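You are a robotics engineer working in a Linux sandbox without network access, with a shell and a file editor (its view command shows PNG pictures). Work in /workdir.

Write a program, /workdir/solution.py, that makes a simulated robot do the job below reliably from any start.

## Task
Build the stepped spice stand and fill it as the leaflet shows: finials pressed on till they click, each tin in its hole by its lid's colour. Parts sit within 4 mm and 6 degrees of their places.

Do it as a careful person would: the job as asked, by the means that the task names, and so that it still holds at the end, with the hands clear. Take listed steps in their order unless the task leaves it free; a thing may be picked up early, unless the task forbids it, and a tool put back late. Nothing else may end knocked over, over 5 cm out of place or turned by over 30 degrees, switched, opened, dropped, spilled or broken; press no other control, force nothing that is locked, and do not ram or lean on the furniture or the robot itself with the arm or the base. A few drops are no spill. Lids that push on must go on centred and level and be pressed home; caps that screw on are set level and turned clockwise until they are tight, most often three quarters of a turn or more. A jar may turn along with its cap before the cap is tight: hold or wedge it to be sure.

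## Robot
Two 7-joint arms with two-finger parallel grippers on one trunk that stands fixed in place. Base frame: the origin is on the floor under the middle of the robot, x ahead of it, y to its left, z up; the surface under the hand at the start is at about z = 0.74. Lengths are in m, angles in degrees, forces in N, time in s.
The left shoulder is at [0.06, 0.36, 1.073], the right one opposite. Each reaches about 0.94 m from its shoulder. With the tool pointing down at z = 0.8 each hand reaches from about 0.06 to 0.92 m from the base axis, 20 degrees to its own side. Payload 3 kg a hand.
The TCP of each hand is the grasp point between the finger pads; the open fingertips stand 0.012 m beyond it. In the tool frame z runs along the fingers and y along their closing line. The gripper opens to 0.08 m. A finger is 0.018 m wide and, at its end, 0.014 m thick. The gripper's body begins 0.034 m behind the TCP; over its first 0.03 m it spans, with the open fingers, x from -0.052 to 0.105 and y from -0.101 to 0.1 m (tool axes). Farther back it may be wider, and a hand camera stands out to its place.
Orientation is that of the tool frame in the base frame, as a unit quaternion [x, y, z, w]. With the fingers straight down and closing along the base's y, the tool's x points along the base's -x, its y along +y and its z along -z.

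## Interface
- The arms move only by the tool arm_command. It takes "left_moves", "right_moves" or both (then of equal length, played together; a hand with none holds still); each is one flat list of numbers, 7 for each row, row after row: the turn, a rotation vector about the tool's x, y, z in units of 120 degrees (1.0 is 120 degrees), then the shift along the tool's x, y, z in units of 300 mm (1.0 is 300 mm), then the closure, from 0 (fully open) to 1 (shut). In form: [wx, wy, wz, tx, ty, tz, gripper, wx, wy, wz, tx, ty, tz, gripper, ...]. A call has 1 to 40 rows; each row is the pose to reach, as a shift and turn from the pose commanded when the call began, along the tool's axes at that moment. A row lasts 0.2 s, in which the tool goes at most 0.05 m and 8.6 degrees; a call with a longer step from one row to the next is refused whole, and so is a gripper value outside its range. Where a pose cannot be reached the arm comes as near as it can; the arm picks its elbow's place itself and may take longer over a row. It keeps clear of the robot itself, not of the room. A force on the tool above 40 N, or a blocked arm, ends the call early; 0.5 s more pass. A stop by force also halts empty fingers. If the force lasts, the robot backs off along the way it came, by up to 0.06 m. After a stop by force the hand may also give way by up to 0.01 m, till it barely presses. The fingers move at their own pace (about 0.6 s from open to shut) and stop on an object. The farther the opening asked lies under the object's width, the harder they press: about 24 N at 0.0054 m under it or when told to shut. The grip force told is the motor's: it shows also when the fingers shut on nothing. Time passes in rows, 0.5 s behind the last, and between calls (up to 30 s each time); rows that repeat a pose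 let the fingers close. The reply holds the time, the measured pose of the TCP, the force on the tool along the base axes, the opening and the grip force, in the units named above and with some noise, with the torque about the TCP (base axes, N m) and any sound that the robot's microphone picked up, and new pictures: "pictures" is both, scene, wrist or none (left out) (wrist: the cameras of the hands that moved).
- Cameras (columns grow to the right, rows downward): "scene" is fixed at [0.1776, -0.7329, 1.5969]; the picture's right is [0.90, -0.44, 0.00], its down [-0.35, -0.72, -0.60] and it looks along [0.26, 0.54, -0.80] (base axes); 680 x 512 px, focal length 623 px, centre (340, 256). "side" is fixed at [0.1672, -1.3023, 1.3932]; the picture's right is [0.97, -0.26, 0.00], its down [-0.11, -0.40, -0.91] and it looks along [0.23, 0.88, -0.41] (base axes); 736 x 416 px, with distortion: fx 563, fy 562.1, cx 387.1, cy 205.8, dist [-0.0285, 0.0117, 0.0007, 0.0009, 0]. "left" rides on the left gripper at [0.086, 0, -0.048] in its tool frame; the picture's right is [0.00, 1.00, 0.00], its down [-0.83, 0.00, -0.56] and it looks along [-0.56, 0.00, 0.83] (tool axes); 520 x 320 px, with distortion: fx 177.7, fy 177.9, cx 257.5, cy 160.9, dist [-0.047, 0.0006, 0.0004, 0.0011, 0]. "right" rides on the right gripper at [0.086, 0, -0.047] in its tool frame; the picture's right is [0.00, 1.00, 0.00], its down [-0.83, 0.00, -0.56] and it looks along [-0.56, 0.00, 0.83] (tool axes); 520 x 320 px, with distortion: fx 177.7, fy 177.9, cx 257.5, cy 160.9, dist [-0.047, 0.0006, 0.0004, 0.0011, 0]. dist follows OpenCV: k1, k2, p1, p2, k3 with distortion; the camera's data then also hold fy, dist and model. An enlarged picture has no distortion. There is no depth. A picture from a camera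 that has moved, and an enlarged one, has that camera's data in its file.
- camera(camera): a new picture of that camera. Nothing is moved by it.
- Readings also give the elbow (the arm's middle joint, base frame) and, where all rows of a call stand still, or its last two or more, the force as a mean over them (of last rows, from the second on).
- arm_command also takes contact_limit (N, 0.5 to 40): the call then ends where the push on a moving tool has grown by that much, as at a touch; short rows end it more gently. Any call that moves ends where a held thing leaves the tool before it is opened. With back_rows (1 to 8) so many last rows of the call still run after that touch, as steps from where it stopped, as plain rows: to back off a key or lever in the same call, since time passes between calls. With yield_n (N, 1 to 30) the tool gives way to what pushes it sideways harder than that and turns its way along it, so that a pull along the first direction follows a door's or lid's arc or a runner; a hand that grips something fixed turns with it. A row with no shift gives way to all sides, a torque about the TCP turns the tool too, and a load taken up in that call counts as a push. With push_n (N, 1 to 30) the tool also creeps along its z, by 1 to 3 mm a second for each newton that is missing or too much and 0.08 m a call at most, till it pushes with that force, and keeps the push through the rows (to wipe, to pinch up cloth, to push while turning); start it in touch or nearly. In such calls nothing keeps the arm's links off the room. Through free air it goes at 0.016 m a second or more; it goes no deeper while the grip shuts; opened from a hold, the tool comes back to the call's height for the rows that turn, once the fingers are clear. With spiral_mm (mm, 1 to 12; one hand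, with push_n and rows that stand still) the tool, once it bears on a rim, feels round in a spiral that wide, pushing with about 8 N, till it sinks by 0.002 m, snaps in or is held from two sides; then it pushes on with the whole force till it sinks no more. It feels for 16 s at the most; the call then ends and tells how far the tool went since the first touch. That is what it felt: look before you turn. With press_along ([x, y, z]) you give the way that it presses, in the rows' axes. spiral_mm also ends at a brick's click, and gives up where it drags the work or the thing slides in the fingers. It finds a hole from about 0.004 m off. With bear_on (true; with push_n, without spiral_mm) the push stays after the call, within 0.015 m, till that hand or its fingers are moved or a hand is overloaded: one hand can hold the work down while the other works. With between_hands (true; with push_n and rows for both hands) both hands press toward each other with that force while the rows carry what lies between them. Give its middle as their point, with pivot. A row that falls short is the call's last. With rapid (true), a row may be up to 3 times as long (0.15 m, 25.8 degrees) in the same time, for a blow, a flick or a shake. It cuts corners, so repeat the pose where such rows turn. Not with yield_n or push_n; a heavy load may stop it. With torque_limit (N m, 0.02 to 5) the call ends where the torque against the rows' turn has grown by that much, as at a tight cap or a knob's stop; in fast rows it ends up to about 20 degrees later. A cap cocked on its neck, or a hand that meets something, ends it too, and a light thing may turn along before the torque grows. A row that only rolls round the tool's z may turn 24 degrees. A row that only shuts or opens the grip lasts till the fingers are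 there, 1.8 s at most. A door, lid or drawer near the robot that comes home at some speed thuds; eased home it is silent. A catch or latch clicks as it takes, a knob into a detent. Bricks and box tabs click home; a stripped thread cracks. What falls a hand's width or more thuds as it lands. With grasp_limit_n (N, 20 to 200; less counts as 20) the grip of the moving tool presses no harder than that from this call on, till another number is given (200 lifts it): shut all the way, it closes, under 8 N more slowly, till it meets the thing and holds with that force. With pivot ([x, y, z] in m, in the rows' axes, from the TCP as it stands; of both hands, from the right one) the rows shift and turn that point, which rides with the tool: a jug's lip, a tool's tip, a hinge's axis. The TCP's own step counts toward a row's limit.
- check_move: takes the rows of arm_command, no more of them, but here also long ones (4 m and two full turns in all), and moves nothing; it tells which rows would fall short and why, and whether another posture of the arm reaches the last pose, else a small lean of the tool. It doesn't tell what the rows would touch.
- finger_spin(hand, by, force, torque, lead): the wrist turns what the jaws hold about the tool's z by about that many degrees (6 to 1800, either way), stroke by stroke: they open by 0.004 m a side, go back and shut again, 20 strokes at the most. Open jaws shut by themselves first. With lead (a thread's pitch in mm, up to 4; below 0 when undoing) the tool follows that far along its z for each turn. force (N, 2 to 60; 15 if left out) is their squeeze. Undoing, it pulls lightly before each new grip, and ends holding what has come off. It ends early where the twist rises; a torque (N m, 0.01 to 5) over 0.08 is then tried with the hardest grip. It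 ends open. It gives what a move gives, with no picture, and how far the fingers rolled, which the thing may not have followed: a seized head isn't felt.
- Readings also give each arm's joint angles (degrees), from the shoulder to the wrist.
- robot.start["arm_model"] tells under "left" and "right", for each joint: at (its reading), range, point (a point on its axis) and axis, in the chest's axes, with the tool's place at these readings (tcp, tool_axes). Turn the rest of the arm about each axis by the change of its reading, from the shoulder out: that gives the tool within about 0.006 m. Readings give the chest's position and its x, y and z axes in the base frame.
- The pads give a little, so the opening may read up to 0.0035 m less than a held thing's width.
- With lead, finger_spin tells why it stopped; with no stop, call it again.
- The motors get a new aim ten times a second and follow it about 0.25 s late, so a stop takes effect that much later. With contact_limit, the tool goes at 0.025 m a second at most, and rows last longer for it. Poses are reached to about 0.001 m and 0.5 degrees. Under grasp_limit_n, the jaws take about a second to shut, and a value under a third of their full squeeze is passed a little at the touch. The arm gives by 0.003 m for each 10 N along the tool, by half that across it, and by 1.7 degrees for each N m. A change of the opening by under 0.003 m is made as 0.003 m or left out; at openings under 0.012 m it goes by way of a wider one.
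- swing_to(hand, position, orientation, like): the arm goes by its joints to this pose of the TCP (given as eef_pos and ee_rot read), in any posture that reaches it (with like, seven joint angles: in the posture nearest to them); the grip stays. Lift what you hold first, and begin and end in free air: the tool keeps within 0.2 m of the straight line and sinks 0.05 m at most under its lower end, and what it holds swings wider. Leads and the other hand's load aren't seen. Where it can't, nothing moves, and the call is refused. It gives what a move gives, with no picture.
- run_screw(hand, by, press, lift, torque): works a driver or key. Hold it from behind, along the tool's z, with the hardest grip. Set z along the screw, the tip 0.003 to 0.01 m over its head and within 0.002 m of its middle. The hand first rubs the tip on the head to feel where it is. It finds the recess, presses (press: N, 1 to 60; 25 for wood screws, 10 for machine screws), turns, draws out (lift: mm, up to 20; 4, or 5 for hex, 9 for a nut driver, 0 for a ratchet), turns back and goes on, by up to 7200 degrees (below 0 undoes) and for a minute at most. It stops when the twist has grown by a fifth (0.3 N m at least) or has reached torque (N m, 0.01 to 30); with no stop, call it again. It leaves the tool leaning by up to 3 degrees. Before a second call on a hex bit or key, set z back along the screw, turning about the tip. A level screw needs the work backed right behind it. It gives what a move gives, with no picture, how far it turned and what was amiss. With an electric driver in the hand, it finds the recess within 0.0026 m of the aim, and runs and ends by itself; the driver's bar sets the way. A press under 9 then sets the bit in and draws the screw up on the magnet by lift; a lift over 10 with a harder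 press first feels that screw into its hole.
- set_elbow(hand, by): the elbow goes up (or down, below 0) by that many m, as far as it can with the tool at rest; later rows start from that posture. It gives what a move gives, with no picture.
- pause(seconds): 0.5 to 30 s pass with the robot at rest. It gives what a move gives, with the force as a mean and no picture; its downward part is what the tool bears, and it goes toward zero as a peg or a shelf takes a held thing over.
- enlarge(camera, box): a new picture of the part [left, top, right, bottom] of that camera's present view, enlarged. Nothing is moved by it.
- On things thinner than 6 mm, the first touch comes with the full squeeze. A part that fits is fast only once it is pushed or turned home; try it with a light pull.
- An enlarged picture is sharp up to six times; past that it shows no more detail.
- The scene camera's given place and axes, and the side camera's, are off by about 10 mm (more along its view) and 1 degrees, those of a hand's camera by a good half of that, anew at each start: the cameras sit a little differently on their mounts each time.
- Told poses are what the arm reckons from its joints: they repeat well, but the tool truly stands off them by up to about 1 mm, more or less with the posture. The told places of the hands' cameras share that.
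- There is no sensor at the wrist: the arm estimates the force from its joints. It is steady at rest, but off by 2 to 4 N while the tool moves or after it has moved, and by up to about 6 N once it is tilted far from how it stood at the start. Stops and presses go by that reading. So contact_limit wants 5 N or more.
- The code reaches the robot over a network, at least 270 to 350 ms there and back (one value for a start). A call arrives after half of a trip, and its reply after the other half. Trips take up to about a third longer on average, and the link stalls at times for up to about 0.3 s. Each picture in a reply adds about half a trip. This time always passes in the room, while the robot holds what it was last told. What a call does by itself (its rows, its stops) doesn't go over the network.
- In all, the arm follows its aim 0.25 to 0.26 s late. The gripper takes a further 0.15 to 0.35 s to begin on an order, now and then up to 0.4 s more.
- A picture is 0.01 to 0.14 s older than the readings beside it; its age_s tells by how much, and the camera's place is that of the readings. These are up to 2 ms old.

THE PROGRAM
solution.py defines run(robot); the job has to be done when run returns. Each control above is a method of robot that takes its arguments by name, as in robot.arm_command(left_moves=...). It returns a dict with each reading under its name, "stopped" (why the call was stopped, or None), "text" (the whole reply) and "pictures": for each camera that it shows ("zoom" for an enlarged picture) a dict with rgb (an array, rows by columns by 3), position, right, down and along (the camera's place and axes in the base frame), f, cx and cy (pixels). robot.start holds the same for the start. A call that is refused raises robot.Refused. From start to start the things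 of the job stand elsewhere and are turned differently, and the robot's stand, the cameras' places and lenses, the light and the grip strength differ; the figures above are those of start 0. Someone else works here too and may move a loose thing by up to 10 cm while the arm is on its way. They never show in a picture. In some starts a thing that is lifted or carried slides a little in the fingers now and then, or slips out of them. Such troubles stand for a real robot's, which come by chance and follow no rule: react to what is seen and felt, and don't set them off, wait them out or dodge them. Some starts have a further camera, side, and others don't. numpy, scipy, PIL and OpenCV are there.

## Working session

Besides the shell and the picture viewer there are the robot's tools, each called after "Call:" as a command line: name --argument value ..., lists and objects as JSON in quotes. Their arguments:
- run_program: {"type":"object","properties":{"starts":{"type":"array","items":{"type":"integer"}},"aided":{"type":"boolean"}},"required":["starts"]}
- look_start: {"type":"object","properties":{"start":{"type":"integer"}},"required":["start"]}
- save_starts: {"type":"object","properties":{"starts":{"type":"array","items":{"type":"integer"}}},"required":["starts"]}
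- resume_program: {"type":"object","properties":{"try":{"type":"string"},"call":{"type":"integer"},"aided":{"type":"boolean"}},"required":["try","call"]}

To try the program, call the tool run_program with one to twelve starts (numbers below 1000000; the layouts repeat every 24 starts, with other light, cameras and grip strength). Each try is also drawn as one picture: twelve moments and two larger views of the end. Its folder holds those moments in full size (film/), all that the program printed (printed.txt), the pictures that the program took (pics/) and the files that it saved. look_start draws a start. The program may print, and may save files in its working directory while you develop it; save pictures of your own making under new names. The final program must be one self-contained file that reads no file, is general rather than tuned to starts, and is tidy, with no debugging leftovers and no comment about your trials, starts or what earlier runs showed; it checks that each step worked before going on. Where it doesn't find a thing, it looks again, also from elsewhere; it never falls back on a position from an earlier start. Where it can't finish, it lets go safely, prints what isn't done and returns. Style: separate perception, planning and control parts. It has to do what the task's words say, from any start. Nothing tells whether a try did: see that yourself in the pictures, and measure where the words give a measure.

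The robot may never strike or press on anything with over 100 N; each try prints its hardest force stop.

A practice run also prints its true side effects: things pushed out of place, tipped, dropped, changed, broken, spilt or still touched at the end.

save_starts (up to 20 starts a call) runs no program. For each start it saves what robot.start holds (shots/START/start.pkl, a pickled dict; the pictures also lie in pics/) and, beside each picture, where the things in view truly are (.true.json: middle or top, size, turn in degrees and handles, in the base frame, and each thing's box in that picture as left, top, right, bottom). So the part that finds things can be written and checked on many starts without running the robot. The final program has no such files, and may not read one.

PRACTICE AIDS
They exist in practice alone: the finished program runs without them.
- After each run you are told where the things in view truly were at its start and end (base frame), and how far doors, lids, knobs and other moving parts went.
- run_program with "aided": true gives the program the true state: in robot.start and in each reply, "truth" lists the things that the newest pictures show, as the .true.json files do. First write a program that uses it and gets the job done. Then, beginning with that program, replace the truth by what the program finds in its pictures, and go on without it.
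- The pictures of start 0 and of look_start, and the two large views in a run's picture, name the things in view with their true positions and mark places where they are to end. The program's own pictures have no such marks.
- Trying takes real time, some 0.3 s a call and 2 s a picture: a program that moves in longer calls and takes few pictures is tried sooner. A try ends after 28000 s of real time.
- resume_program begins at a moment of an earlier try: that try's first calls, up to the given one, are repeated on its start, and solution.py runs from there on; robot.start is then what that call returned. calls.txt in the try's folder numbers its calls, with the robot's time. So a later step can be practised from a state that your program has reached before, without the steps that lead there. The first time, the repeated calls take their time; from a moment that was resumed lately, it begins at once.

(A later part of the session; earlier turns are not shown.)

```bash
cd /workdir/dev; cat src/30_search.py
```

```text
# ======================================================================================
# Perception: finding things, their colours and the ground
# ======================================================================================

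# Tints of the things' skins, each with its spread, of the tins' lids, and of the plinth's top.
SKINS = {
    "wood": ((0.27, -0.41, 4.6), (0.2, 0.22, 1.8)),
    "dark wood": ((0.27, -0.19, 4.1), (0.21, 0.2, 0.8)),
    "label": ((0.08, -0.16, 4.9), (0.15, 0.17, 1.2)),
    "mat": ((-0.27, -0.06, 4.3), (0.17, 0.17, 1.2)),
}
LIDS = {
    "black": (0.01, -0.04, 4.15), "blue": (-0.13, 0.37, 4.6), "brown": (0.22, -0.19, 4.5), "green": (-0.44, -0.6, 4.2),
    "orange": (0.56, -0.56, 4.6), "purple": (0.35, 0.37, 4.5), "red": (0.73, -0.09, 4.6), "teal": (-0.75, -0.08, 4.4),
    "white": (0.03, -0.07, 5.15), "yellow": (0.18, -1.15, 4.8),
}
PLINTH_TINT = (0.26, -0.355, 4.85)
CELL, LAYER, WAYS = 2.5 * MM, 6 * MM, 12
FAINT, LIKELY, SURE = 0.4, 0.5, 0.68  # grades of how well the pictures bear a thing out
SNUG = (1, 1, 0.7, 0.5, 0.5, 0.5)  # how freely a part that sits in the stand may move in a fit

# The ways in which a thing may rest, on level ground or propped up, each with the span of headings that differ.
# The usual way comes first.
RESTS = {
    PLINTH: [(frame(), 180)],
    SIDE: [(turn(x=lean), 360) for lean in (0, 90, -90, 108, -108, 75, -75)],
    RISER: [(frame(), 180), (turn(y=14), 360), (turn(y=90), 180), (turn(x=10), 360)],
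    RAIL: [(frame(), 180), (turn(x=16), 360)],
    FINIAL: [(frame(), 0), (turn(x=88), 360), (turn(x=150), 360)],
    TIN: [(frame(), 0)] + [(turn(x=lean), 360) for lean in (90, 68, 45, 22)],
    LEAFLET: [(turn(y=-60), 90)],
}


def likeness(tints, skin):
    middle, spread = SKINS[skin]
    return 1 / (1 + norm((tints - np.float32(middle)) / np.float32(spread)) ** 6)


def tints_on(points, thing, views, others):
    """The tints that the views show at those of a thing's points that they see."""
    tints = [np.empty((0, 3))]
    for view in views:
        if len(seen := points[view.sees(points, thing, others)]):
            tints.append(view.eye.tint(view.sample(view.smooth, view.project(seen)[0])))
    return np.vstack(tints)


def colour_cast(plinth, views):
    """By how much the views show the plinth's top redder and bluer than it is."""
    top = PLINTH.surface[(PLINTH.surface[:, 2] > (PLINTH_TOP - 0.1) * MM) & (abs(PLINTH.surface[:, 1]) < 0.1)]
    tint = np.median(tints_on(transform(plinth.pose, top), plinth, views, []), axis=0)
    return tuple((tint - PLINTH_TINT) * (1, 1, 0))


def tin_tint(tin, views, others, low=67, high=81):
    """The colour of a tin between two heights, at first that of its lid; None if too little of it shows."""
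    points = TIN.surface[(TIN.surface[:, 2] > low * MM) & (TIN.surface[:, 2] < high * MM)]
    tints = tints_on(transform(tin.pose, points), tin, views, others)
    return np.median(tints, axis=0) if len(tints) > 5 else None


def colour_misses(tints, colours):
    """How far each tint (rows) is from each lid's colour (columns), which the light may make paler or deeper."""
    tints, lids = np.reshape(tints, (-1, 1, 3)), np.reshape([LIDS[colour] for colour in colours], (-1, 3))
    return np.min([norm((tints - lids * (depth, depth, 1)) * (1, 1, 0.4)) + 0.3 * abs(depth - 1)
                   for depth in (0.7, 1, 1.3)], axis=0)


def name_colours(tints, colours):
    """A different colour for each tint, the likeliest all in all, and how far each is from its colour."""
    misses = colour_misses(tints, colours)
    rows, columns = linear_sum_assignment(misses ** 2)
    return [colours[k] for k in columns], misses[rows, columns]


def credit(thing, views, others):
    """From 0 to 1, how well the pictures bear a thing out by its edges and by its skin or its lid."""
    support, count = edge_support([thing], views, others)
    tints = tints_on(transform(thing.pose, thing.shape.skin_points), thing, views, others)
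    skin = min(1.0, 2 * (likeness(tints, thing.shape.skin).sum() + 2) / (len(tints) + 2))
    lid = tin_tint(thing, views, others) if thing.colour else None
    if lid is not None and colour_misses(lid, [thing.colour]) < 0.5:
        skin = 1.0
    return support * skin * min(1.0, count / 12)


def overlap(a, b):
    """How deep two things lie in one another."""
    if not a.near(b):
        return 0.0
    gaps = (one.distance(transform(other.pose, other.shape.bulk)).min() for one, other in ((a, b), (b, a)))
    return max(0.0, -min(gaps))


def look_alikes(thing):
    """A thing's pose and those that are easily mistaken for it: end for end, or a finial with its collar raised."""
    poses, lean = [thing.pose], lean_of(thing.pose)
    if thing.shape in (SIDE, PLINTH):
        poses.append(about(thing.middle, turn(z=180)) @ thing.pose)
    elif (thing.shape is FINIAL and lean < 100) or (thing.shape is TIN and lean > 40):
        poses.append(thing.pose @ about(thing.shape.middle, turn(x=180)))
    if thing.shape is FINIAL and abs(lean - 90) < 10:
        poses += [about(thing.middle, turn(*20 * np.cross(UP, pose[:3, 2]))) @ pose for pose in poses]
    return poses


def near_misses(thing):
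    """Where a thing may truly be if its fit has stuck: a rail's by a hole or two, a finial's at an edge nearby."""
    if thing.shape is RAIL:
        return [thing.pose @ shift(y=y * MM) for y in HOLE_YS]
    return [shift(x * MM, y * MM) @ thing.pose for x, y in ((0, 0), (4, 0), (-4, 0), (0, 4), (0, -4))]


@cache
def stencil(shape, rest):
    """A resting thing seen from above: its pose, points on its edges with their bearings, points on its skin."""
    thing = Thing(shape, RESTS[shape][rest][0] @ frame(-shape.creases[0].mean(axis=0)))
    thing.pose = shift(z=-thing.surface[:, 2].min()) @ thing.pose
    eye = np.array([0.001, 0.002, 10.0])
    points, ways = shape.contour(transform(inverse(thing.pose), eye))
    points, ways = transform(thing.pose, points), ways @ thing.pose[:3, :3].T
    gaps = points[None] - points[:, None]
    covered = ((norm(gaps[..., :2]) < 0.7 * shape.step + 0.8 * MM) & (gaps[..., 2] > 4 * MM)).any(axis=1)
    keep = ~covered & ~thing.hides(points, eye, 0.4 * MM) & (abs(ways[:, 2]) < 0.8)
    points, bearings = points[keep], np.degrees(np.arctan2(ways[keep, 1], ways[keep, 0]))
    skin = transform(thing.pose, shape.skin_points)
    skin = skin[~thing.hides(skin + MM * UP, eye, 0.1 * MM) & (thing.distance(skin + MM * UP) > 0.3 * MM)]
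    few = np.random.default_rng(0).permutation(len(points))[:64]
    return thing.pose, points[few], bearings[few], skin[:20]


class TopView:
    """Several views laid over each other on level planes, where whatever lies in a plane comes out sharp."""

    def __init__(self, views, middle, half, ignored=()):
        self.views, self.masks, self.layers = views, [view.mask(ignored) for view in views], {}
        self.middle, self.half, self.close = np.array(middle), np.array(half), max(half) < 0.3
        spans = [np.arange(m - h, m + h, CELL) for m, h in zip(middle, half)]
        self.grid = np.stack(np.meshgrid(*spans, indexing="ij"), axis=-1)

    def covers(self, point, margin):
        return (abs(point[:2] - self.middle) < self.half - margin).all()

    def pictures(self, z):
        """Each view's colours and tints on the plane at height z, and where it sees that plane."""
        for view, mask in zip(self.views, self.masks):
            pixels, _, within = view.project(np.dstack([self.grid, np.full(self.grid.shape[:2], z)]))
            seen = cv2.erode((within & (view.sample(mask, pixels) == 0)).astype(np.uint8), np.ones((3, 3)))
            rgb = view.sample(view.coarse, pixels)
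            yield rgb, view.eye.tint(rgb), seen.astype(np.float32)

    def layer(self, z):
        """Maps of the plane nearest to z: one for each bearing of an edge, one for each skin, all in per cent."""
        level = round(z / LAYER)
        if level not in self.layers:
            sums, weight = 0.0, 0.3
            for rgb, tints, seen in self.pictures(level * LAYER):
                gx, gy = (cv2.Sobel(np.log(rgb + 10), -1, dy, 1 - dy, ksize=3, scale=1 / 8) for dy in (0, 1))
                xx, yy, xy = (gx * gx).sum(axis=2), (gy * gy).sum(axis=2), (gx * gy).sum(axis=2)
                ridge = (xx + yy) / (cv2.dilate(xx + yy, np.ones((5, 5))) + 1e-6)
                maps = [np.sqrt(ridge) * part / (xx + yy + 0.012) for part in (yy - xx, -2 * xy)]
                sums = sums + seen * np.array(maps + [likeness(tints, skin) for skin in SKINS])
                weight = weight + seen
            cos, sin, *skins = 100 * sums / weight
            edges = [np.int8(np.round(cos * np.cos(t) + sin * np.sin(t))) for t in np.arange(WAYS) * 2 * np.pi / WAYS]
            self.layers[level] = edges, dict(zip(SKINS, np.int8(np.round(skins))))
        return self.layers[level]

    def gather(self, maps, offsets):
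        """The mean of the maps, each read at its offset from every cell."""
        total, size = np.zeros(self.grid.shape[:2], np.int16), self.grid.shape[:2]
        for source, cells in zip(maps, np.round(offsets[:, :2] / CELL).astype(int)):
            into = tuple(slice(max(0, -c), max(0, n - max(0, c))) for c, n in zip(cells, size))
            total[into] += source[tuple(slice(max(0, c), max(0, n + min(0, c))) for c, n in zip(cells, size))]
        return total / np.float32(100 * len(offsets))

    def guesses(self, shape, rest, ground, most):
        """The likeliest poses, with their scores, of a thing that rests so at the height `ground`."""
        pose, points, bearings, skin = stencil(shape, rest)
        span = RESTS[shape][rest][1]
        headings = spaced(-span / 2, span / 2, min(np.degrees(1.6 * CELL / norm(points[:, :2]).max()), 15))
        best, which = np.zeros(self.grid.shape[:2], np.float32), np.zeros(self.grid.shape[:2])
        lengthwise = abs(wrap(bearings, 180)) < 45
        for heading in headings:
            ways = np.round((bearings + heading) * WAYS / 180).astype(int) % WAYS
            maps = [self.layer(ground + p[2])[0][k] for p, k in zip(points, ways)]
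            offsets = transform(turn(z=heading), points)
            along, across = (self.gather(compress(maps, part), offsets[part]) for part in (lengthwise, ~lengthwise))
            if shape.period:
                score = across + (along - across) * lengthwise.mean()
            else:  # both have to show, or any long edge would pass for a lying tin
                score = np.sqrt(np.maximum(along, 0) * np.maximum(across, 0))
            if len(skin):
                maps = [self.layer(ground + p[2])[1][shape.skin] for p in skin]
                score *= 0.2 + 0.8 * self.gather(maps, transform(turn(z=heading), skin))
            which[score > best] = heading
            best = np.maximum(best, score)
        peaks = np.argwhere((best == cv2.dilate(best, np.ones((7, 7)))) & (best > 0.08))
        peaks = sorted(map(tuple, peaks), key=lambda cell: -best[cell])[:most]
        return [(best[cell], shift(*self.grid[cell], ground) @ turn(z=which[cell]) @ pose) for cell in peaks]


def find_mat(views, middle, half):
    """The mat, as the rectangle round all that has its colour."""
    top = TopView(views, middle, half)
    green = (top.layer(MAT_Z)[1]["mat"] > 45).astype(np.uint8)
    count, labels, sizes, _ = cv2.connectedComponentsWithStats(cv2.morphologyEx(green, cv2.MORPH_OPEN, np.ones((2, 2))))
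    if count < 2:
        return None
    areas = sizes[1:, cv2.CC_STAT_AREA]
    points = top.grid[np.isin(labels, 1 + np.flatnonzero(areas > 0.04 * areas.max()))]
    (x, y), (a, b), heading = cv2.minAreaRect((points / MM).astype(np.float32))
    shape = Shape("mat", "mat", 180, boxes=[(-a / 2, a / 2, -b / 2, b / 2, (TABLE_Z - MAT_Z) / MM, 0)])
    return Thing(shape, shift(x * MM, y * MM, MAT_Z) @ turn(z=heading))


def read_leaflet(leaflet, views):
    """The lids' colours in the leaflet's picture, back row first, each row from the left; None if unclear."""
    ring = np.array([(np.cos(t), np.sin(t), 0) for t in range(8)]) * 10
    tints = []
    for x, y in product((ROW_X, -ROW_X), HOLE_YS):
        seen = tints_on(transform(leaflet.pose, (ring + (x, y, 0)) * DRAWN * MM), leaflet, views, [])
        if not len(seen):
            return None
        tints.append(np.median(seen, axis=0))
    colours, misses = name_colours(tints, list(LIDS))
    return colours if misses.max() < 0.6 else None


class Scene:
    """What is known of the things on the table. `stand` holds the plinth and what is seated on it."""

    KIT = {PLINTH: 1, LEAFLET: 1, RAIL: 2, SIDE: 2, RISER: 1, TIN: 10, FINIAL: 4}
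    PARTS = (RAIL, SIDE, RISER, TIN, FINIAL)

    def __init__(self):
        self.things, self.stand, self.mat = [], [], None

    def others(self, *things):
        return [other for other in self.things if other not in things]

    def loose(self, *shapes):
        return [thing for thing in self.others(*self.stand) if thing.shape in shapes]

    def missing(self, shape):
        return self.KIT[shape] - sum(thing.shape is shape for thing in self.things)

    def missing_parts(self):
        return sum(map(self.missing, self.PARTS))

    def inside_mat(self, points):
        """How far within the mat's edge points lie, seen from above."""
        local = transform(inverse(self.mat.pose), np.atleast_2d(points))
        return (self.mat.shape.high[:2] - abs(local[:, :2])).min(axis=1)

    def beneath(self, thing):
        """The parts that a part lies over."""
        if thing.shape not in self.PARTS:
            return []
        return [other for other in self.others(*self.loose(LEAFLET)) if thing.near(other) and thing.lies_over(other)]

    def grounds(self, top):
        """The heights at which a thing may rest: on the mat, on the table and, in a close view, on other things."""
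        near = [thing for thing in self.others(*self.loose(LEAFLET)) if top.covers(thing.middle, -thing.shape.radius)]
        summit = max((thing.corners[:, 2].max() for thing in near if top.close), default=MAT_Z)
        return [MAT_Z, TABLE_Z, *np.arange(MAT_Z + 9 * MM, summit + 4 * MM, 9 * MM)]

    def may_rest(self, thing, ground):
        if any(leaflet.hides(thing.middle[None], thing.middle + (-1, 0, 1), 0.0)[0] for leaflet in self.loose(LEAFLET)):
            return False
        if ground > MAT_Z:
            return any(other.distance(thing.surface - 6 * MM * UP).min() < 0 for other in self.beneath(thing))
        if self.mat is None:
            return ground == MAT_Z
        inside = self.inside_mat(thing.middle)[0]
        return inside > -12 * MM if ground == MAT_Z else inside < 8 * MM

    def looseness(self, thing):
        """How freely a resting thing may move in a fit: it is level unless it lies on the mat's edge or a thing."""
        if thing.shape is FINIAL and lean_of(thing.pose) > 100:  # on its ball it rests at any slant
            return 6, 6, 2, 25, 25, 25
        inside = self.inside_mat(thing.corners) if self.mat else np.ones(1)
        level = inside.min() > 0 or inside.max() < 0 or (thing.shape.period == 0 and lean_of(thing.pose) < 20)
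        if thing not in self.stand:
            level &= not self.beneath(thing)
        return (6, 6, 0.7, 0.3, 0.3, 5) if level else (6, 6, 5, 8, 8, 5)

    def settle(self, thing, views, blur):
        """Fit a resting thing to the views, and tell how well they bear it out."""
        fit([Group([thing], self.looseness(thing))], views, self.things, blur)
        return credit(thing, views, self.things)

    def weigh(self, thing, views, blur):
        """The best of a guess and of what it is easily mistaken for, with its worth.

        A guess is worth less if it is mostly hidden, or lies over other things, whose edges might pass for its own.
        """
        def worth_of(twin):
            worth = self.settle(twin, views, blur)
            if self.beneath(twin):
                worth *= 0.65 if twin.shape is FINIAL else 0.8
            shown, whole = (edge_support([twin], views, others)[1] for others in (self.things, []))
            return worth * min(1.0, shown / (0.45 * whole + 1))

        def best(poses):
            twins = [Thing(thing.shape, pose) for pose in poses]
            return max(((worth_of(twin), twin) for twin in twins), key=lambda pair: pair[0])

        worth, thing = best(look_alikes(thing))
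        for _ in range(2):
            if thing.shape in (RAIL, FINIAL) and 0.25 < worth < 0.8:
                worth, thing = best(near_misses(thing))
        return worth, thing

    def fit_held(self, thing, tool, views, blur):
        """Fit a held thing, which may have slid down between the pads, and tell how well its edges match."""
        best, held = (-1.0, thing.pose), thing.pose
        for slide in (0, 6, 12, 18):
            if best[0] < SURE:
                thing.pose = shift(z=-slide * MM) @ held
                fit([Group([thing], (3, 0.7, 1.5 + slide / 4, 0.7, 4, 0.7), tool)], views, self.things, blur)
                support = edge_support([thing], views, self.things)[0] - slide / 200
                best = max(best, (support, thing.pose), key=lambda pair: pair[0])
        support, thing.pose = best
        return support

    def has_room(self, thing, slack=3.5 * MM):
        """Whether a thing is clear of the others. Tins give way in their holes, and the leaflet is known roughly."""
        if thing.shape is FINIAL and self.stand[0].hides(thing.middle[None], thing.middle + UP, 0.0)[0]:
            return False  # a slot's dark end looks like one, but is just too narrow for it
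        leeway = {LEAFLET: 4, TIN: 2 if thing.shape is TIN else 1}
        return all(overlap(thing, other) < slack * leeway.get(other.shape, 1) for other in self.things)

    def guesses(self, shape, rest, top):
        """Where the top view may show a missing thing that rests so, the likeliest place first."""
        grounds = self.grounds(top) if self.missing(shape) else []
        scored = [(score, pose, ground) for ground in grounds for score, pose in top.guesses(shape, rest, ground, 70)]
        for _, pose, ground in sorted(scored, key=lambda guess: -guess[0]):
            if self.has_room(guess := Thing(shape, pose), 4.4 * MM) and self.may_rest(guess, ground):
                yield guess

    def find(self, shape, top, blur=3 * MM):
        """Add those things of a shape that are missing and that the top view shows."""
        doubtful = []
        for rest in range(len(RESTS[shape])):
            patience = len(doubtful) + (24 if top.close else 4 + self.missing(shape))
            for guess in self.guesses(shape, rest, top):
                worth, thing = self.weigh(guess, top.views, blur)
                if worth > SURE and self.has_room(thing):
                    self.things.append(thing)
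                else:
                    doubtful.append((worth, thing))
                if len(doubtful) >= patience or not self.missing(shape):
                    break
        for worth, thing in sorted(doubtful, key=lambda pair: -pair[0]):
            if self.missing(shape) and worth > LIKELY and self.has_room(thing):
                self.things.append(thing)

    def find_at(self, thing, views):
        """Add a missing thing if the views show its edges right where it is supposed to be."""
        if self.missing(thing.shape) and self.has_room(thing):
            fit([Group([thing], SNUG)], views, self.things, 2 * MM)
            support, count = edge_support([thing], views, self.things)
            if support > LIKELY and count > 100:
                self.things.append(thing)

    def review(self, top):
        """Fit the stand and the loose things in a top view anew, and forget those that have gone."""
        if top.covers(self.stand[0].middle, -0.05):
            self.refind_stand(top)
        for thing in self.loose(*self.PARTS):
            if top.covers(thing.middle, 0.03) and self.settle(thing, top.views, 2 * MM) < LIKELY:
                self.things.remove(thing)

    def refind_stand(self, top):
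        """Fit the stand where it was or, if it isn't there, wherever the top view shows a plinth."""
        def tried_at(pose):
            parts = [Thing(thing.shape, pose @ inverse(self.stand[0].pose) @ thing.pose) for thing in self.stand]
            fit([Group(parts, (6, 6, 0.3, 0.05, 0.05, 3))], top.views, self.others(*self.stand), 3 * MM)
            return edge_support(parts, top.views, parts + self.others(*self.stand))[0], parts

        trials = [tried_at(self.stand[0].pose)]
        if trials[0][0] < SURE:
            guesses = top.guesses(PLINTH, 0, MAT_Z, 3)
            trials += [tried_at(pose @ turn(z=flip)) for _, pose in guesses for flip in (0, 180)]
        support, parts = max(trials, key=lambda trial: trial[0])
        if support > LIKELY:
            for thing, part in zip(self.stand, parts):
                thing.pose = part.pose

    def confirm_colour(self, tin, views):
        """Whether a close view bears out a tin's colour; if not, it swaps colours with the tin that had its own.

        The lid's top may glare, so its side is used, set against the cream label in the same light.
        """
        lid, label = (tin_tint(tin, views, self.things, *span) for span in ((67, 79), (20, 52)))
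        if lid is None or label is None:
            return True
        tins = self.loose(TIN)
        misses = colour_misses(lid - label + SKINS["label"][0], [other.colour for other in tins])[0]
        best = tins[np.argmin(misses - [0.25 * (other is tin) for other in tins])]
        tin.colour, best.colour = best.colour, tin.colour
        return best is tin

    def name_tins(self, views):
        """Give the tins that have no colour yet one of those that are left; forget those that fit none."""
        tints = {tin: tin_tint(tin, views, self.things) for tin in self.loose(TIN) if not tin.colour}
        seen = [tin for tin in tints if tints[tin] is not None]
        left = [colour for colour in LIDS if all(thing.colour != colour for thing in self.things)]
        for tin, colour, miss in zip(seen, *name_colours([tints[tin] for tin in seen], left)):
            tin.colour = colour if miss < 0.45 else ""
        self.things = [thing for thing in self.things if thing.colour or thing.shape is not TIN]
```

```bash
cd /workdir/dev; cat src/40_planning.py
```

```text
# ======================================================================================
# Planning: the stand's places, grips, clearance and routes
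# ======================================================================================

@dataclass(eq=False)
class Seat:
    """A part's place in the stand.

    entry: how far above that place the part meets its guide; fall: how far above it the part may be let go;
    guides: the seats whose parts guide it, each with the point where; thing: the part, once it sits there.
    """
    name: str
    shape: Shape
    point: tuple
    entry: float
    fall: float = 0.0
    guides: tuple = ()
    colour: str = ""
    thing: Thing = None

    @property
    def pose(self):
        return frame(np.array(self.point) * MM)

    @property
    def guided(self):
        return bool(self.guides) and all(seat.thing for seat, _ in self.guides)

    def goal(self, plinth):
        """Where the part has to go, by the poses in which its guides truly stand."""
        if not self.guided:
            return plinth.pose @ self.pose
        planned = np.array([point for _, point in self.guides]) * MM
        found = np.array([transform(inverse(plinth.pose) @ seat.facing(plinth) @ inverse(seat.pose), point)
                          for (seat, _), point in zip(self.guides, planned)])
        skew = wrap(bearing(found[-1] - found[0]) - bearing(planned[-1] - planned[0]))
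        return plinth.pose @ self.pose @ shift(*(found - planned).mean(axis=0)[:2]) @ turn(z=skew)

    def suits(self, thing):
        return thing.shape is self.shape and thing.colour == self.colour

    def holds(self, thing, plinth):
        """Whether a part sits here. A tin may seem farther off, as it is either in its hole or far from it."""
        goal = self.goal(plinth)
        distance, angle = pose_gap(nearest_alike(thing.pose, self.shape, goal), goal)
        return distance < (6 if self.shape is TIN else 3) * MM and angle < 4

    def facing(self, plinth):
        """The seated part's pose, of all that look alike the one that faces as the plinth does."""
        return nearest_alike(self.thing.pose, self.shape, plinth.pose)


def nearest_alike(pose, shape, model):
    """`pose`, turned about its own z as near to `model` as the shape's symmetry allows."""
    twist = heading_of(inverse(pose) @ model)
    return pose @ turn(z=twist - wrap(twist, shape.period) if shape.period else twist)


def stand_seats(colours):
    """All places in the leaflet's order; `colours` are the lids' of the back row and then of the front row."""
    ends = {"left": SLOT_Y, "right": -SLOT_Y}
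    rows = {"front": (-ROW_X, SLOT_FLOOR + LOW_STEP), "back": (ROW_X, SLOT_FLOOR + HIGH_STEP)}
    floors = {"front": PLINTH_TOP, "back": PLINTH_TOP + RISER_HEIGHT}
    slot_depth, pin_left = (PLINTH_TOP - SLOT_FLOOR) * MM, (SIDE_PIN - RAIL_HEIGHT) * MM
    sides = {end: Seat(f"{end} side", SIDE, (0, y, SLOT_FLOOR), slot_depth) for end, y in ends.items()}
    riser = Seat("riser", RISER, (ROW_X, 0, PLINTH_TOP), RISER_PIN * MM)
    rails, finials, tins = {}, [], []
    for row, (x, z) in rows.items():
        pins = {end: (sides[end], (x, y, z + SIDE_PIN)) for end, y in ends.items()}
        rails[row] = Seat(f"{row} rail", RAIL, (x, 0, z), SIDE_PIN * MM, 6 * MM, tuple(pins.values()))
        finials += [Seat(f"{row} {end} finial", FINIAL, (x, y, z + RAIL_HEIGHT), pin_left, guides=(pins[end],))
                    for end, y in ends.items()]
    for (row, y), colour in zip(product(("back", "front"), HOLE_YS), colours):
        x, z = rows[row]
        hole, depth = (rails[row], (x, y, z + RAIL_HEIGHT)), (z + RAIL_HEIGHT - floors[row]) * MM
        tins.append(Seat(f"{colour} tin", TIN, (x, y, floors[row]), depth, 12 * MM, (hole,), colour))
    return [*sides.values(), riser, *rails.values(), *finials, *tins]


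@dataclass(eq=False)
class Grip:
    """The tool's pose in a thing's frame, the width between the pads, and how wide they open to come and go."""
    pose: np.ndarray
    width: float
    wide: float
    cost: float

    @property
    def leans(self):
        return lean_of(self.pose @ FINGERS_DOWN) > 1

    @classmethod
    def at(cls, point, heading, width, gap, cost=0.0, tilt=0.0, roll=0.0):
        pose = frame(np.array(point) * MM) @ turn(x=roll) @ tool_pose((0, 0, 0), heading, tilt)
        return cls(pose, width * MM, (width + 2 * gap) * MM, cost)


BOTH = (1, -1)
GRIPS = {
    SIDE: [
        # from above, by the high step's faces or by its ends
        Grip.at((12, 0, 66), 0, 16, 6), Grip.at((12, 0, 66), 180, 16, 6, 1),
        *(Grip.at((31, 0, 66), 90 * way, 62, 6, 3) for way in BOTH),
        # at a slant, to stand it up when it lies
        *(Grip.at((31, -10 * way, 58), 90 * way, 62, 6, 2, -45) for way in BOTH),
        # across the high or the low step, to shift it as it lies
        *(Grip.at((31, -6 * way, 54), 90 * way * flip, 62, 6, 2, -90 * flip) for way in BOTH for flip in BOTH),
        *(Grip.at((x, -6 * way, 21), heading, 42, 6, 3, 0, 90 * way)
          for x in (-13, -49) for way in BOTH for heading in (0, 180)),
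    ],
    RISER: [
        # across its middle or, when it has fallen, wherever there is room
        Grip.at((0, 0, 23), 90, 56, 7),
        *(Grip.at((0, y, 29), 90, 56, 6, 2 + abs(y) / 15, tilt)
          for y in (-60, -30, 0, 30, 60) for tilt in (-35, -10, 10, 35)),
    ],
    # through two of its holes
    RAIL: [Grip.at((0, y, 14.2), 0, 66, 6, abs(y) / 25) for y in (0, -51, 51)],
    FINIAL: [
        # by its ball: from above, at a slant, or as it lies
        Grip.at((0, 0, FINIAL_BALL + 3), 0, 18.9, 6), Grip.at((-6.5, 0, FINIAL_BALL + 3), 0, 18.9, 6, 2, -45),
        *(Grip.at((0, 0, FINIAL_BALL + 4), 0, 18.9, 6, 3, tilt) for tilt in (-25, 30)),
        *(Grip.at((-4 * flip, 0, FINIAL_BALL), 0, 18.9, 5, 2, -90 * flip) for flip in BOTH),
    ],
    TIN: [
        # from above, at a slant to stand it up, or as it lies
        *(Grip.at((0, 0, z), 0, 36.6, 6, cost) for z, cost in ((64, 0), (70, 0.3), (77, 0.8))),
        *(Grip.at((x, 0, 65), 0, 36.6, 6, 2 - x / 9, -45) for x in (0, -9)),
        *(Grip.at((-6.5 * flip, 0, z), 0, 36.6, 5, 2 + abs(z - 40) / 30, -90 * flip)
          for z in (40, 14, 66, 4, 76) for flip in BOTH),
    ],
}
TOPPLING_GRIPS = [Grip.at((-22, y, RISER_HEIGHT / 2), 0, RISER_HEIGHT, 6, abs(y) / 30, -90, 90 * way)
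                  for y in (0, -50, 50, -100, 100) for way in BOTH]
PINCHES = [Grip.at((tilt / 8 + 3 * np.sign(tilt), 0, 15.5), 0, 22, 9, 0, tilt) for tilt in (-18, 5, 20, 33, 42, 47)]
RELEASE_GAP, ROLL_STROKE = 3 * MM, 32 * MM


class Arm:
    """What one arm can reach, and how its wrist winds on the way. It keeps away from the poses in `shunned`."""

    def __init__(self, name, chest):
        side = 1 if name == "left" else -1
        self.name, self.side, self.shoulder = name, side, np.array(chest) + (0.06, 0.36 * side, 0)
        self.at_ease, self.parked = tool_pose((0.45, 0.3 * side, 1.14), 0), tool_pose((0.36, 0.56 * side, 1.08), 0)
        self.shunned = []

    def stretch(self, pose):
        """How far the wrist stands from the shoulder."""
        wrist = place_of(pose) - WRIST_BACK * pose[:3, 2] - self.shoulder
        along = wrist @ pose[:3, 2]
        return np.hypot(np.sqrt(wrist @ wrist - along ** 2) - WRIST_ASIDE, along)

    def forearm(self, pose):
        """The forearm's end as it lies if the elbow stands straight up; the true one may be some 3 cm off."""
        fingers = pose[:3, 2]
        behind = place_of(pose) - WRIST_BACK * fingers - self.shoulder
        back = -unit(behind * (1, 1, 0))
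        for _ in range(3):
            wrist = behind + WRIST_ASIDE * unit(back - (back @ fingers) * fingers)
            span = norm(wrist)
            corner = (FOREARM_LENGTH ** 2 + span ** 2 - UPPER_ARM_LENGTH ** 2) / (2 * FOREARM_LENGTH * span)
            slope = np.arccos(np.clip(corner, -1, 1)) - np.arcsin(wrist[2] / span) + np.radians(FOREARM_KINK)
            back = np.sin(slope) * UP - np.cos(slope) * unit(wrist * (1, 1, 0))
        axis = self.side * unit(np.cross(back, fingers))
        return Thing(FOREARM, frame(self.shoulder + wrist, np.column_stack([back, np.cross(axis, back), axis])))

    def winding(self, pose):
        """How far the last joint stands from the middle of its range."""
        return wrap(heading_of(pose @ FINGERS_DOWN) - bearing(place_of(pose) - self.shoulder) + 45 * self.side)

    def effort(self, pose):
        """How awkward a pose is; infinite if it is out of reach. A leaning wrist takes over some of the winding."""
        lean = angle_between(pose[:3, 2], -UP)
        if lean > 52 or any(np.less(pose_gap(pose, other), (0.04, 25)).all() for other in self.shunned):
            return np.inf
        winding, far, near = abs(self.winding(pose)), self.stretch(pose), self.stretch(shift(z=45 * MM) @ pose)
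        if far > 0.70 or near < 0.18 or winding > 140 + 0.6 * lean:
            return np.inf
        return (winding / 130) ** 2 + max(0.0, far - 0.66, 0.217 - near) / 0.02 + 8 * abs(pose[2, 1])

    def way(self, start, end, stride, twist):
        """Poses from start to end in steps no longer than these, never through the stop of the last joint."""
        def numbers(pose):
            heading = self.winding(pose) + bearing(place_of(pose) - self.shoulder) - 45 * self.side
            return np.r_[place_of(pose), turn_vector(swing(UP, -pose[:3, 2]))[:2], heading]

        a, b = numbers(start), numbers(end)
        lean = np.radians(max(norm(a[3:5]), norm(b[3:5])))
        angle = norm((b - a)[3:]) * np.sqrt(1 + np.sin(lean / 2))  # leaning and turning add up
        count = 1 + int(max(norm((b - a)[:3]) / stride, angle / twist))
        return [frame(n[:3]) @ turn(n[3], n[4]) @ turn(z=n[5]) @ FINGERS_DOWN for n in np.linspace(a, b, count + 1)[1:]]


class Clearance:
    """How far a hand, and what it carries, stays from the things and the ground. `movable` ones only add to a cost."""

    SAG = 12 * MM  # room under a load, in case it slides in the fingers
    AMPLE = 80 * MM  # room round the forearm, whose place is known only roughly
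    OVER_STAND = (0.1, 0.185)  # half the area in which a round thing, if it fell, would bounce off the stand

    def __init__(self, scene, *apart, movable=()):
        clouds = (thing.surface for thing in scene.others(*apart, *movable))
        self.clouds = [(cloud, cloud.min(axis=0), cloud.max(axis=0)) for cloud in clouds]
        self.scene, self.movable = scene, movable

    def in_the_way(self, body):
        return [thing for thing in self.movable if body.distance(thing.surface).min() < 2 * MM]

    def from_things(self, body, within=13 * MM):
        corners = transform(body.pose, body.shape.box_corners)
        low, high = corners.min(axis=0) - within, corners.max(axis=0) + within
        clouds = [cloud[cloud[:, 2] > low[2]] for cloud, start, end in self.clouds
                  if (start < high).all() and (end > low).all()]
        local = transform(inverse(body.pose), np.vstack([np.empty((0, 3))] + clouds))
        near = local[((local > body.shape.low - within) & (local < body.shape.high + within)).all(axis=1)]
        return body.shape.distance(near).min(initial=within)

    def from_ground(self, body):
        corners = transform(body.pose, body.shape.box_corners)
        on_mat = self.scene.inside_mat(corners) > -5 * MM if self.scene.mat else True
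        return (corners[:, 2] - np.where(on_mat, MAT_Z, TABLE_Z)).min()

    def from_forearm(self, arm, tool):
        """Room round the forearm, up to what is ample. Only with a leaning hand does it come down among the things."""
        return self.from_things(arm.forearm(tool), self.AMPLE) if lean_of(tool @ FINGERS_DOWN) > 10 else self.AMPLE

    def cost(self, arm, tool, opening):
        """What speaks against the hand standing there; infinite if it can't."""
        hand, effort = gripper(tool, opening), arm.effort(tool)
        if effort == np.inf or self.from_ground(hand) < -MM or (gap := self.from_things(hand)) < 1.2 * MM:
            return np.inf
        room, tight = self.from_forearm(arm, tool) / self.AMPLE, max(0.0, 1 - gap / (8 * MM))
        return effort + 3 * tight ** 2 + 6 * (1 - room) ** 2 + 8 * len(self.in_the_way(hand)) if room > 0.5 else np.inf

    def bypass(self, arm, start, end):
        """Stops on a way round the stand and at it from behind, if that keeps a load from over the stand for longer."""
        def risk(stops):
            above = (abs(np.linspace(stops[:-1], stops[1:], 30)) < self.OVER_STAND).all(axis=-1).mean(axis=0)
            return norm(np.diff(stops, axis=0)) @ (1 + 4 * above)

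        plinth, straight = self.scene.stand[0].pose, arm.way(start, end, 15 * MM, 8)
        a, b = transform(inverse(plinth), [place_of(start), place_of(end)])[:, :2]
        x, y = np.add(self.OVER_STAND, 30 * MM)
        stops = np.array(min([a, b], [a, (x, b[1]), b], [a, (x, np.clip(a[1], -y, y)), (x, b[1]), b], key=risk))
        along, height = np.cumsum(norm(np.diff(stops, axis=0))), min(start[2, 3], end[2, 3])
        turns = [straight[int(len(straight) * done / along[-1])][:3, :3] for done in along[:len(stops) - 2]]
        poses = [frame((*transform(plinth, (*stop, 0))[:2], height), axes) for stop, axes in zip(stops[1:], turns)]
        return poses if all(arm.effort(shift(z=0.97 - height) @ pose) < 3 for pose in poses) else []

    def route(self, arm, start, end, opening, load=None):
        """Corners of a way from start to end: up, across at the lowest height that is free, and down."""
        def blocked(tool):
            bodies = [gripper(tool, opening)]
            if load:
                bodies += [Thing(load.thing.shape, shift(z=-sag) @ tool @ load.pose) for sag in (0, self.SAG)]
            gap = min(min(self.from_things(body), self.from_ground(body)) for body in bodies)
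            return gap < 12 * MM or self.from_forearm(arm, tool) < 0.7 * self.AMPLE

        stops = self.bypass(arm, start, end) if load and load.thing.shape.period == 0 else []
        if not stops and not any(map(blocked, [start] + arm.way(start, end, 15 * MM, 8))):
            return [end]
        height, corners = min(start[2, 3], end[2, 3]), []
        for leg in pairwise([start, *stops, end]):
            for pose in [leg[0]] + arm.way(*leg, 15 * MM, 8):
                while height < 1.12 and blocked(shift(z=height - pose[2, 3]) @ pose):
                    height += 6 * MM
            corners += [shift(z=max(0.0, height - pose[2, 3])) @ pose for pose in leg]
        return corners + [end]


def backed_off(tool, thing, distance):
    """The tool drawn back from a thing: square to its upper face or, if it is round, to the closing line."""
    axes = np.vstack([thing.pose[:3, :3].T, -thing.pose[:3, :3].T])
    way = axes[np.argmax(axes[:, 2])] if thing.shape.period else unit(UP - tool[2, 1] * tool[:3, 1])
    return shift(*distance * way) @ tool


@cache
def alike_turns(shape):
    return [turn(z=angle) for angle in range(0, 360, shape.period or 15)]


def best_stance(clearance, arm, pose, shape, hold, opening, fall=0.0):
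    """The cheapest tool pose, with its cost, that holds a thing as `hold` at `pose` or at most `fall` above it."""
    tools = [pose @ spin @ hold for spin in alike_turns(shape)]
    efforts, best = [arm.effort(tool) for tool in tools], (np.inf, tools[0])
    for k, rise in product(np.argsort(efforts), np.arange(0, fall + 0.1 * MM, 2 * MM)):
        if efforts[k] + rise / (5 * MM) < best[0] - 0.05:
            tool = shift(z=rise) @ tools[k]
            best = min(best, (clearance.cost(arm, tool, opening) + rise / (5 * MM), tool), key=lambda option: option[0])
    return best


@dataclass
class Transfer:
    """How an arm takes a thing, and where its tool stands to set it down."""
    cost: float
    arm: Arm
    thing: Thing
    grip: Grip
    take: np.ndarray
    leave: np.ndarray


def cheapest(plans):
    return min((plan for plan in plans if plan and plan.cost < np.inf), key=lambda plan: plan.cost, default=None)


class Planner:
    """Plans for one loose thing; `qualms` tells what speaks against an arm and a grip."""

    def __init__(self, scene, arms, thing, qualms, movable=()):
        self.scene, self.arms, self.thing, self.qualms = scene, arms, thing, qualms
        self.clearance, self.grips = Clearance(scene, thing, movable=movable), GRIPS[thing.shape]
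        self.leaning = [grip for grip in self.grips if grip.leans]
        self.lying = [rest for rest, (pose, _) in enumerate(RESTS[thing.shape]) if abs(lean_of(pose) - 90) < 5]
        # Only a finial is seated by a leaning hand: it is too low to be stood up on the mat first.
        self.seating = [grip for grip in self.grips if thing.shape is FINIAL or not grip.leans]

    def take(self, arm, grip, pose):
        return best_stance(self.clearance, arm, pose, self.thing.shape, grip.pose, grip.wide)

    def leave(self, arm, grip, pose, fall=0.0):
        return best_stance(self.clearance, arm, pose, self.thing.shape, grip.pose, grip.width + 2 * RELEASE_GAP, fall)

    def transfer(self, goals, grips, fall=0.0):
        """The best way to bring the thing to one of the goals in one of the grips, or None."""
        best = None
        for arm, grip in product(self.arms, grips):
            base = grip.cost + self.qualms(arm, grip)
            if best is None or base < best.cost:
                cost, take = self.take(arm, grip, self.thing.pose)
                for goal in goals:
                    so_far = base + cost + arm.stretch(take) + 3 * norm(place_of(goal) - place_of(self.thing.pose))
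                    if so_far < (best.cost if best else np.inf):
                        more, leave = self.leave(arm, grip, goal, fall)
                        best = cheapest([best, Transfer(so_far + more, arm, self.thing, grip, take, leave)])
        return best

    def to_seat(self, seat):
        return self.transfer([seat.goal(self.scene.stand[0])], self.seating, seat.fall)

    def detour(self, seat):
        """The best way to a free spot from which the thing can go on: standing if may be, else lying the right way."""
        def able(grips, goals, fall=0.0):
            return [(arm, grip) for arm, grip in product(self.arms, grips)
                    if any(self.leave(arm, grip, goal, fall)[0] < np.inf for goal in goals)]

        def handy(rest, ways):
            spots = (spot for spot in self.free_spots(rest) if any(self.take(*way, spot)[0] < 5 for way in ways))
            return list(islice(spots, 25))

        onward = able(self.seating, [seat.goal(self.scene.stand[0])], seat.fall)
        standing = handy(0, onward)
        if (plan := self.transfer(standing, self.grips)) or not self.leaning:
            return plan
        onward += able(self.leaning, standing)
        return self.transfer([spot for rest in self.lying for spot in handy(rest, onward)], self.leaning)

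    def aside(self, hand):
        """The best way to a free spot that leaves room for a hand: if may be standing, and not on the plinth."""
        def spots(*rests):
            return [spot for rest in rests for spot in self.free_spots(rest)
                    if hand.distance(transform(spot, self.thing.shape.surface)).min() > 40 * MM]

        standing = spots(0)
        return (self.transfer([spot for spot in standing if spot[2, 3] < MAT_Z + 5 * MM], self.grips)
                or self.transfer(standing, self.grips) or self.transfer(spots(*self.lying), self.leaning))

    def free_spots(self, rest):
        """Poses in which the thing could rest on the mat or the plinth: many near where it is, fewer farther off."""
        scene, shape, plinth, spots = self.scene, self.thing.shape, self.scene.stand[0], []
        points = np.vstack([other.surface for other in scene.others(self.thing)])
        floors = [(scene.mat.pose, scene.mat.shape.high[:2])] if scene.mat else []
        floors.append((plinth.pose @ shift(z=PLINTH_TOP * MM), (0.075, 0.125)))
        for floor, half in floors:
            local = transform(inverse(floor), points)
            taken = KDTree(local[local[:, 2] > 4 * MM, :2])
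            grid = np.array(list(product(*(spaced(-h, h, 20 * MM) for h in half))))
            for heading in range(0, 360, 45 if rest or shape.period else 360):
                pose = turn(z=heading) @ stencil(shape, rest)[0]
                feet = grid[:, None] + transform(pose, shape.surface[::1 + len(shape.surface) // 80])[:, :2]
                free = (abs(feet) < half).all(axis=(1, 2)) & (taken.query(feet)[0].min(axis=1) > 14 * MM)
                spots += [floor @ shift(x, y) @ pose for x, y in grid[free]]
        spots.sort(key=lambda spot: norm(place_of(spot) - self.thing.middle))
        ranks = {len(spots) * k ** 2 // 90 ** 2 for k in range(90)}
        return [spot for rank, spot in enumerate(spots) if rank in ranks]

    def topple(self):
        """The best way to tip the riser from its narrow side so far that it falls flat, if may be to the free side."""
        def tipped(axis, angle):
            edge = thing.middle - RISER.high[0] * UP + RISER.middle[2] * np.cross(axis, UP)
            return Thing(RISER, about(edge, turn(*angle * axis)) @ thing.pose)

        thing = self.thing
        if thing.shape is not RISER or lean_of(thing.pose) < 75:
            return None
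        axes = sorted(np.outer(BOTH, thing.pose[:3, 1]), key=lambda axis: -self.clearance.from_things(tipped(axis, 90)))
        return next(filter(None, (self.transfer([tipped(axis, 40).pose], TOPPLING_GRIPS) for axis in axes)), None)

    def pinch(self):
        """The best way to pinch a finial, however it lies, and to tip it over where there is room."""
        def room(spot):
            border = self.scene.inside_mat(place_of(spot))[0] if self.scene.mat else np.inf
            return min(self.clearance.from_things(Thing(FINIAL, spot), 70 * MM), border)

        thing, plans = self.thing, []
        if thing.shape is not FINIAL:
            return None
        under_ball = shift(*transform(thing.pose, FINIAL_BALL * MM * UP)[:2], thing.surface[:, 2].min())
        spots = sorted(self.free_spots(0), key=room, reverse=True)[:6]
        for arm in self.arms if spots else []:
            more, leave = min((self.leave(arm, PINCHES[0], spot) for spot in spots), key=lambda option: option[0])
            for grip, spin in product(PINCHES, alike_turns(FINIAL)):
                take = under_ball @ spin @ grip.pose
                tipped = lean_of(leave @ inverse(take) @ thing.pose)
                cost = self.qualms(arm, grip) + self.clearance.cost(arm, take, grip.wide) + abs(tipped - 75) / 10
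                plans.append(Transfer(cost + more, arm, thing, grip, take, leave))
        return cheapest(plans)

    def roll(self):
        """The best way to roll a lying round thing a little towards the free side, under the shut fingertips.

        If there is room, they begin with their edge behind its top: that way it also climbs onto the mat.
        """
        def room(way):
            return clearance.from_things(Thing(thing.shape, shift(*ROLL_STROKE * way) @ thing.pose), 0.12)

        thing, clearance, radius, plans = self.thing, self.clearance, self.thing.shape.high[0], []
        if thing.shape.period or lean_of(thing.pose) < 75 or thing.lies_over(self.scene.stand[0]):
            return None
        way = max(np.outer(BOTH, unit(np.cross(thing.pose[:3, 2], UP))), key=room)
        for arm, heading, tilt in product(self.arms, range(0, 360, 15), range(-28, 29, 7)):
            top = tool_pose(thing.middle + radius * UP, heading, tilt) @ shift(z=-FINGERTIPS)
            end = shift(*ROLL_STROKE * way) @ top
            cost = clearance.cost(arm, end, 0.0) + abs(tilt) / 10 + abs(top[:3, 0] @ way)
            setback = 0.64 * radius + abs(way @ top[:3, :2]) @ (9 * MM, 15 * MM)
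            for touch, more in ((shift(*-setback * way - 0.23 * radius * UP) @ top, 0), (top, 5)):
                plans.append(Transfer(cost + more + clearance.cost(arm, touch, 0.0), arm, thing, None, touch, end))
        return cheapest(plans)
```

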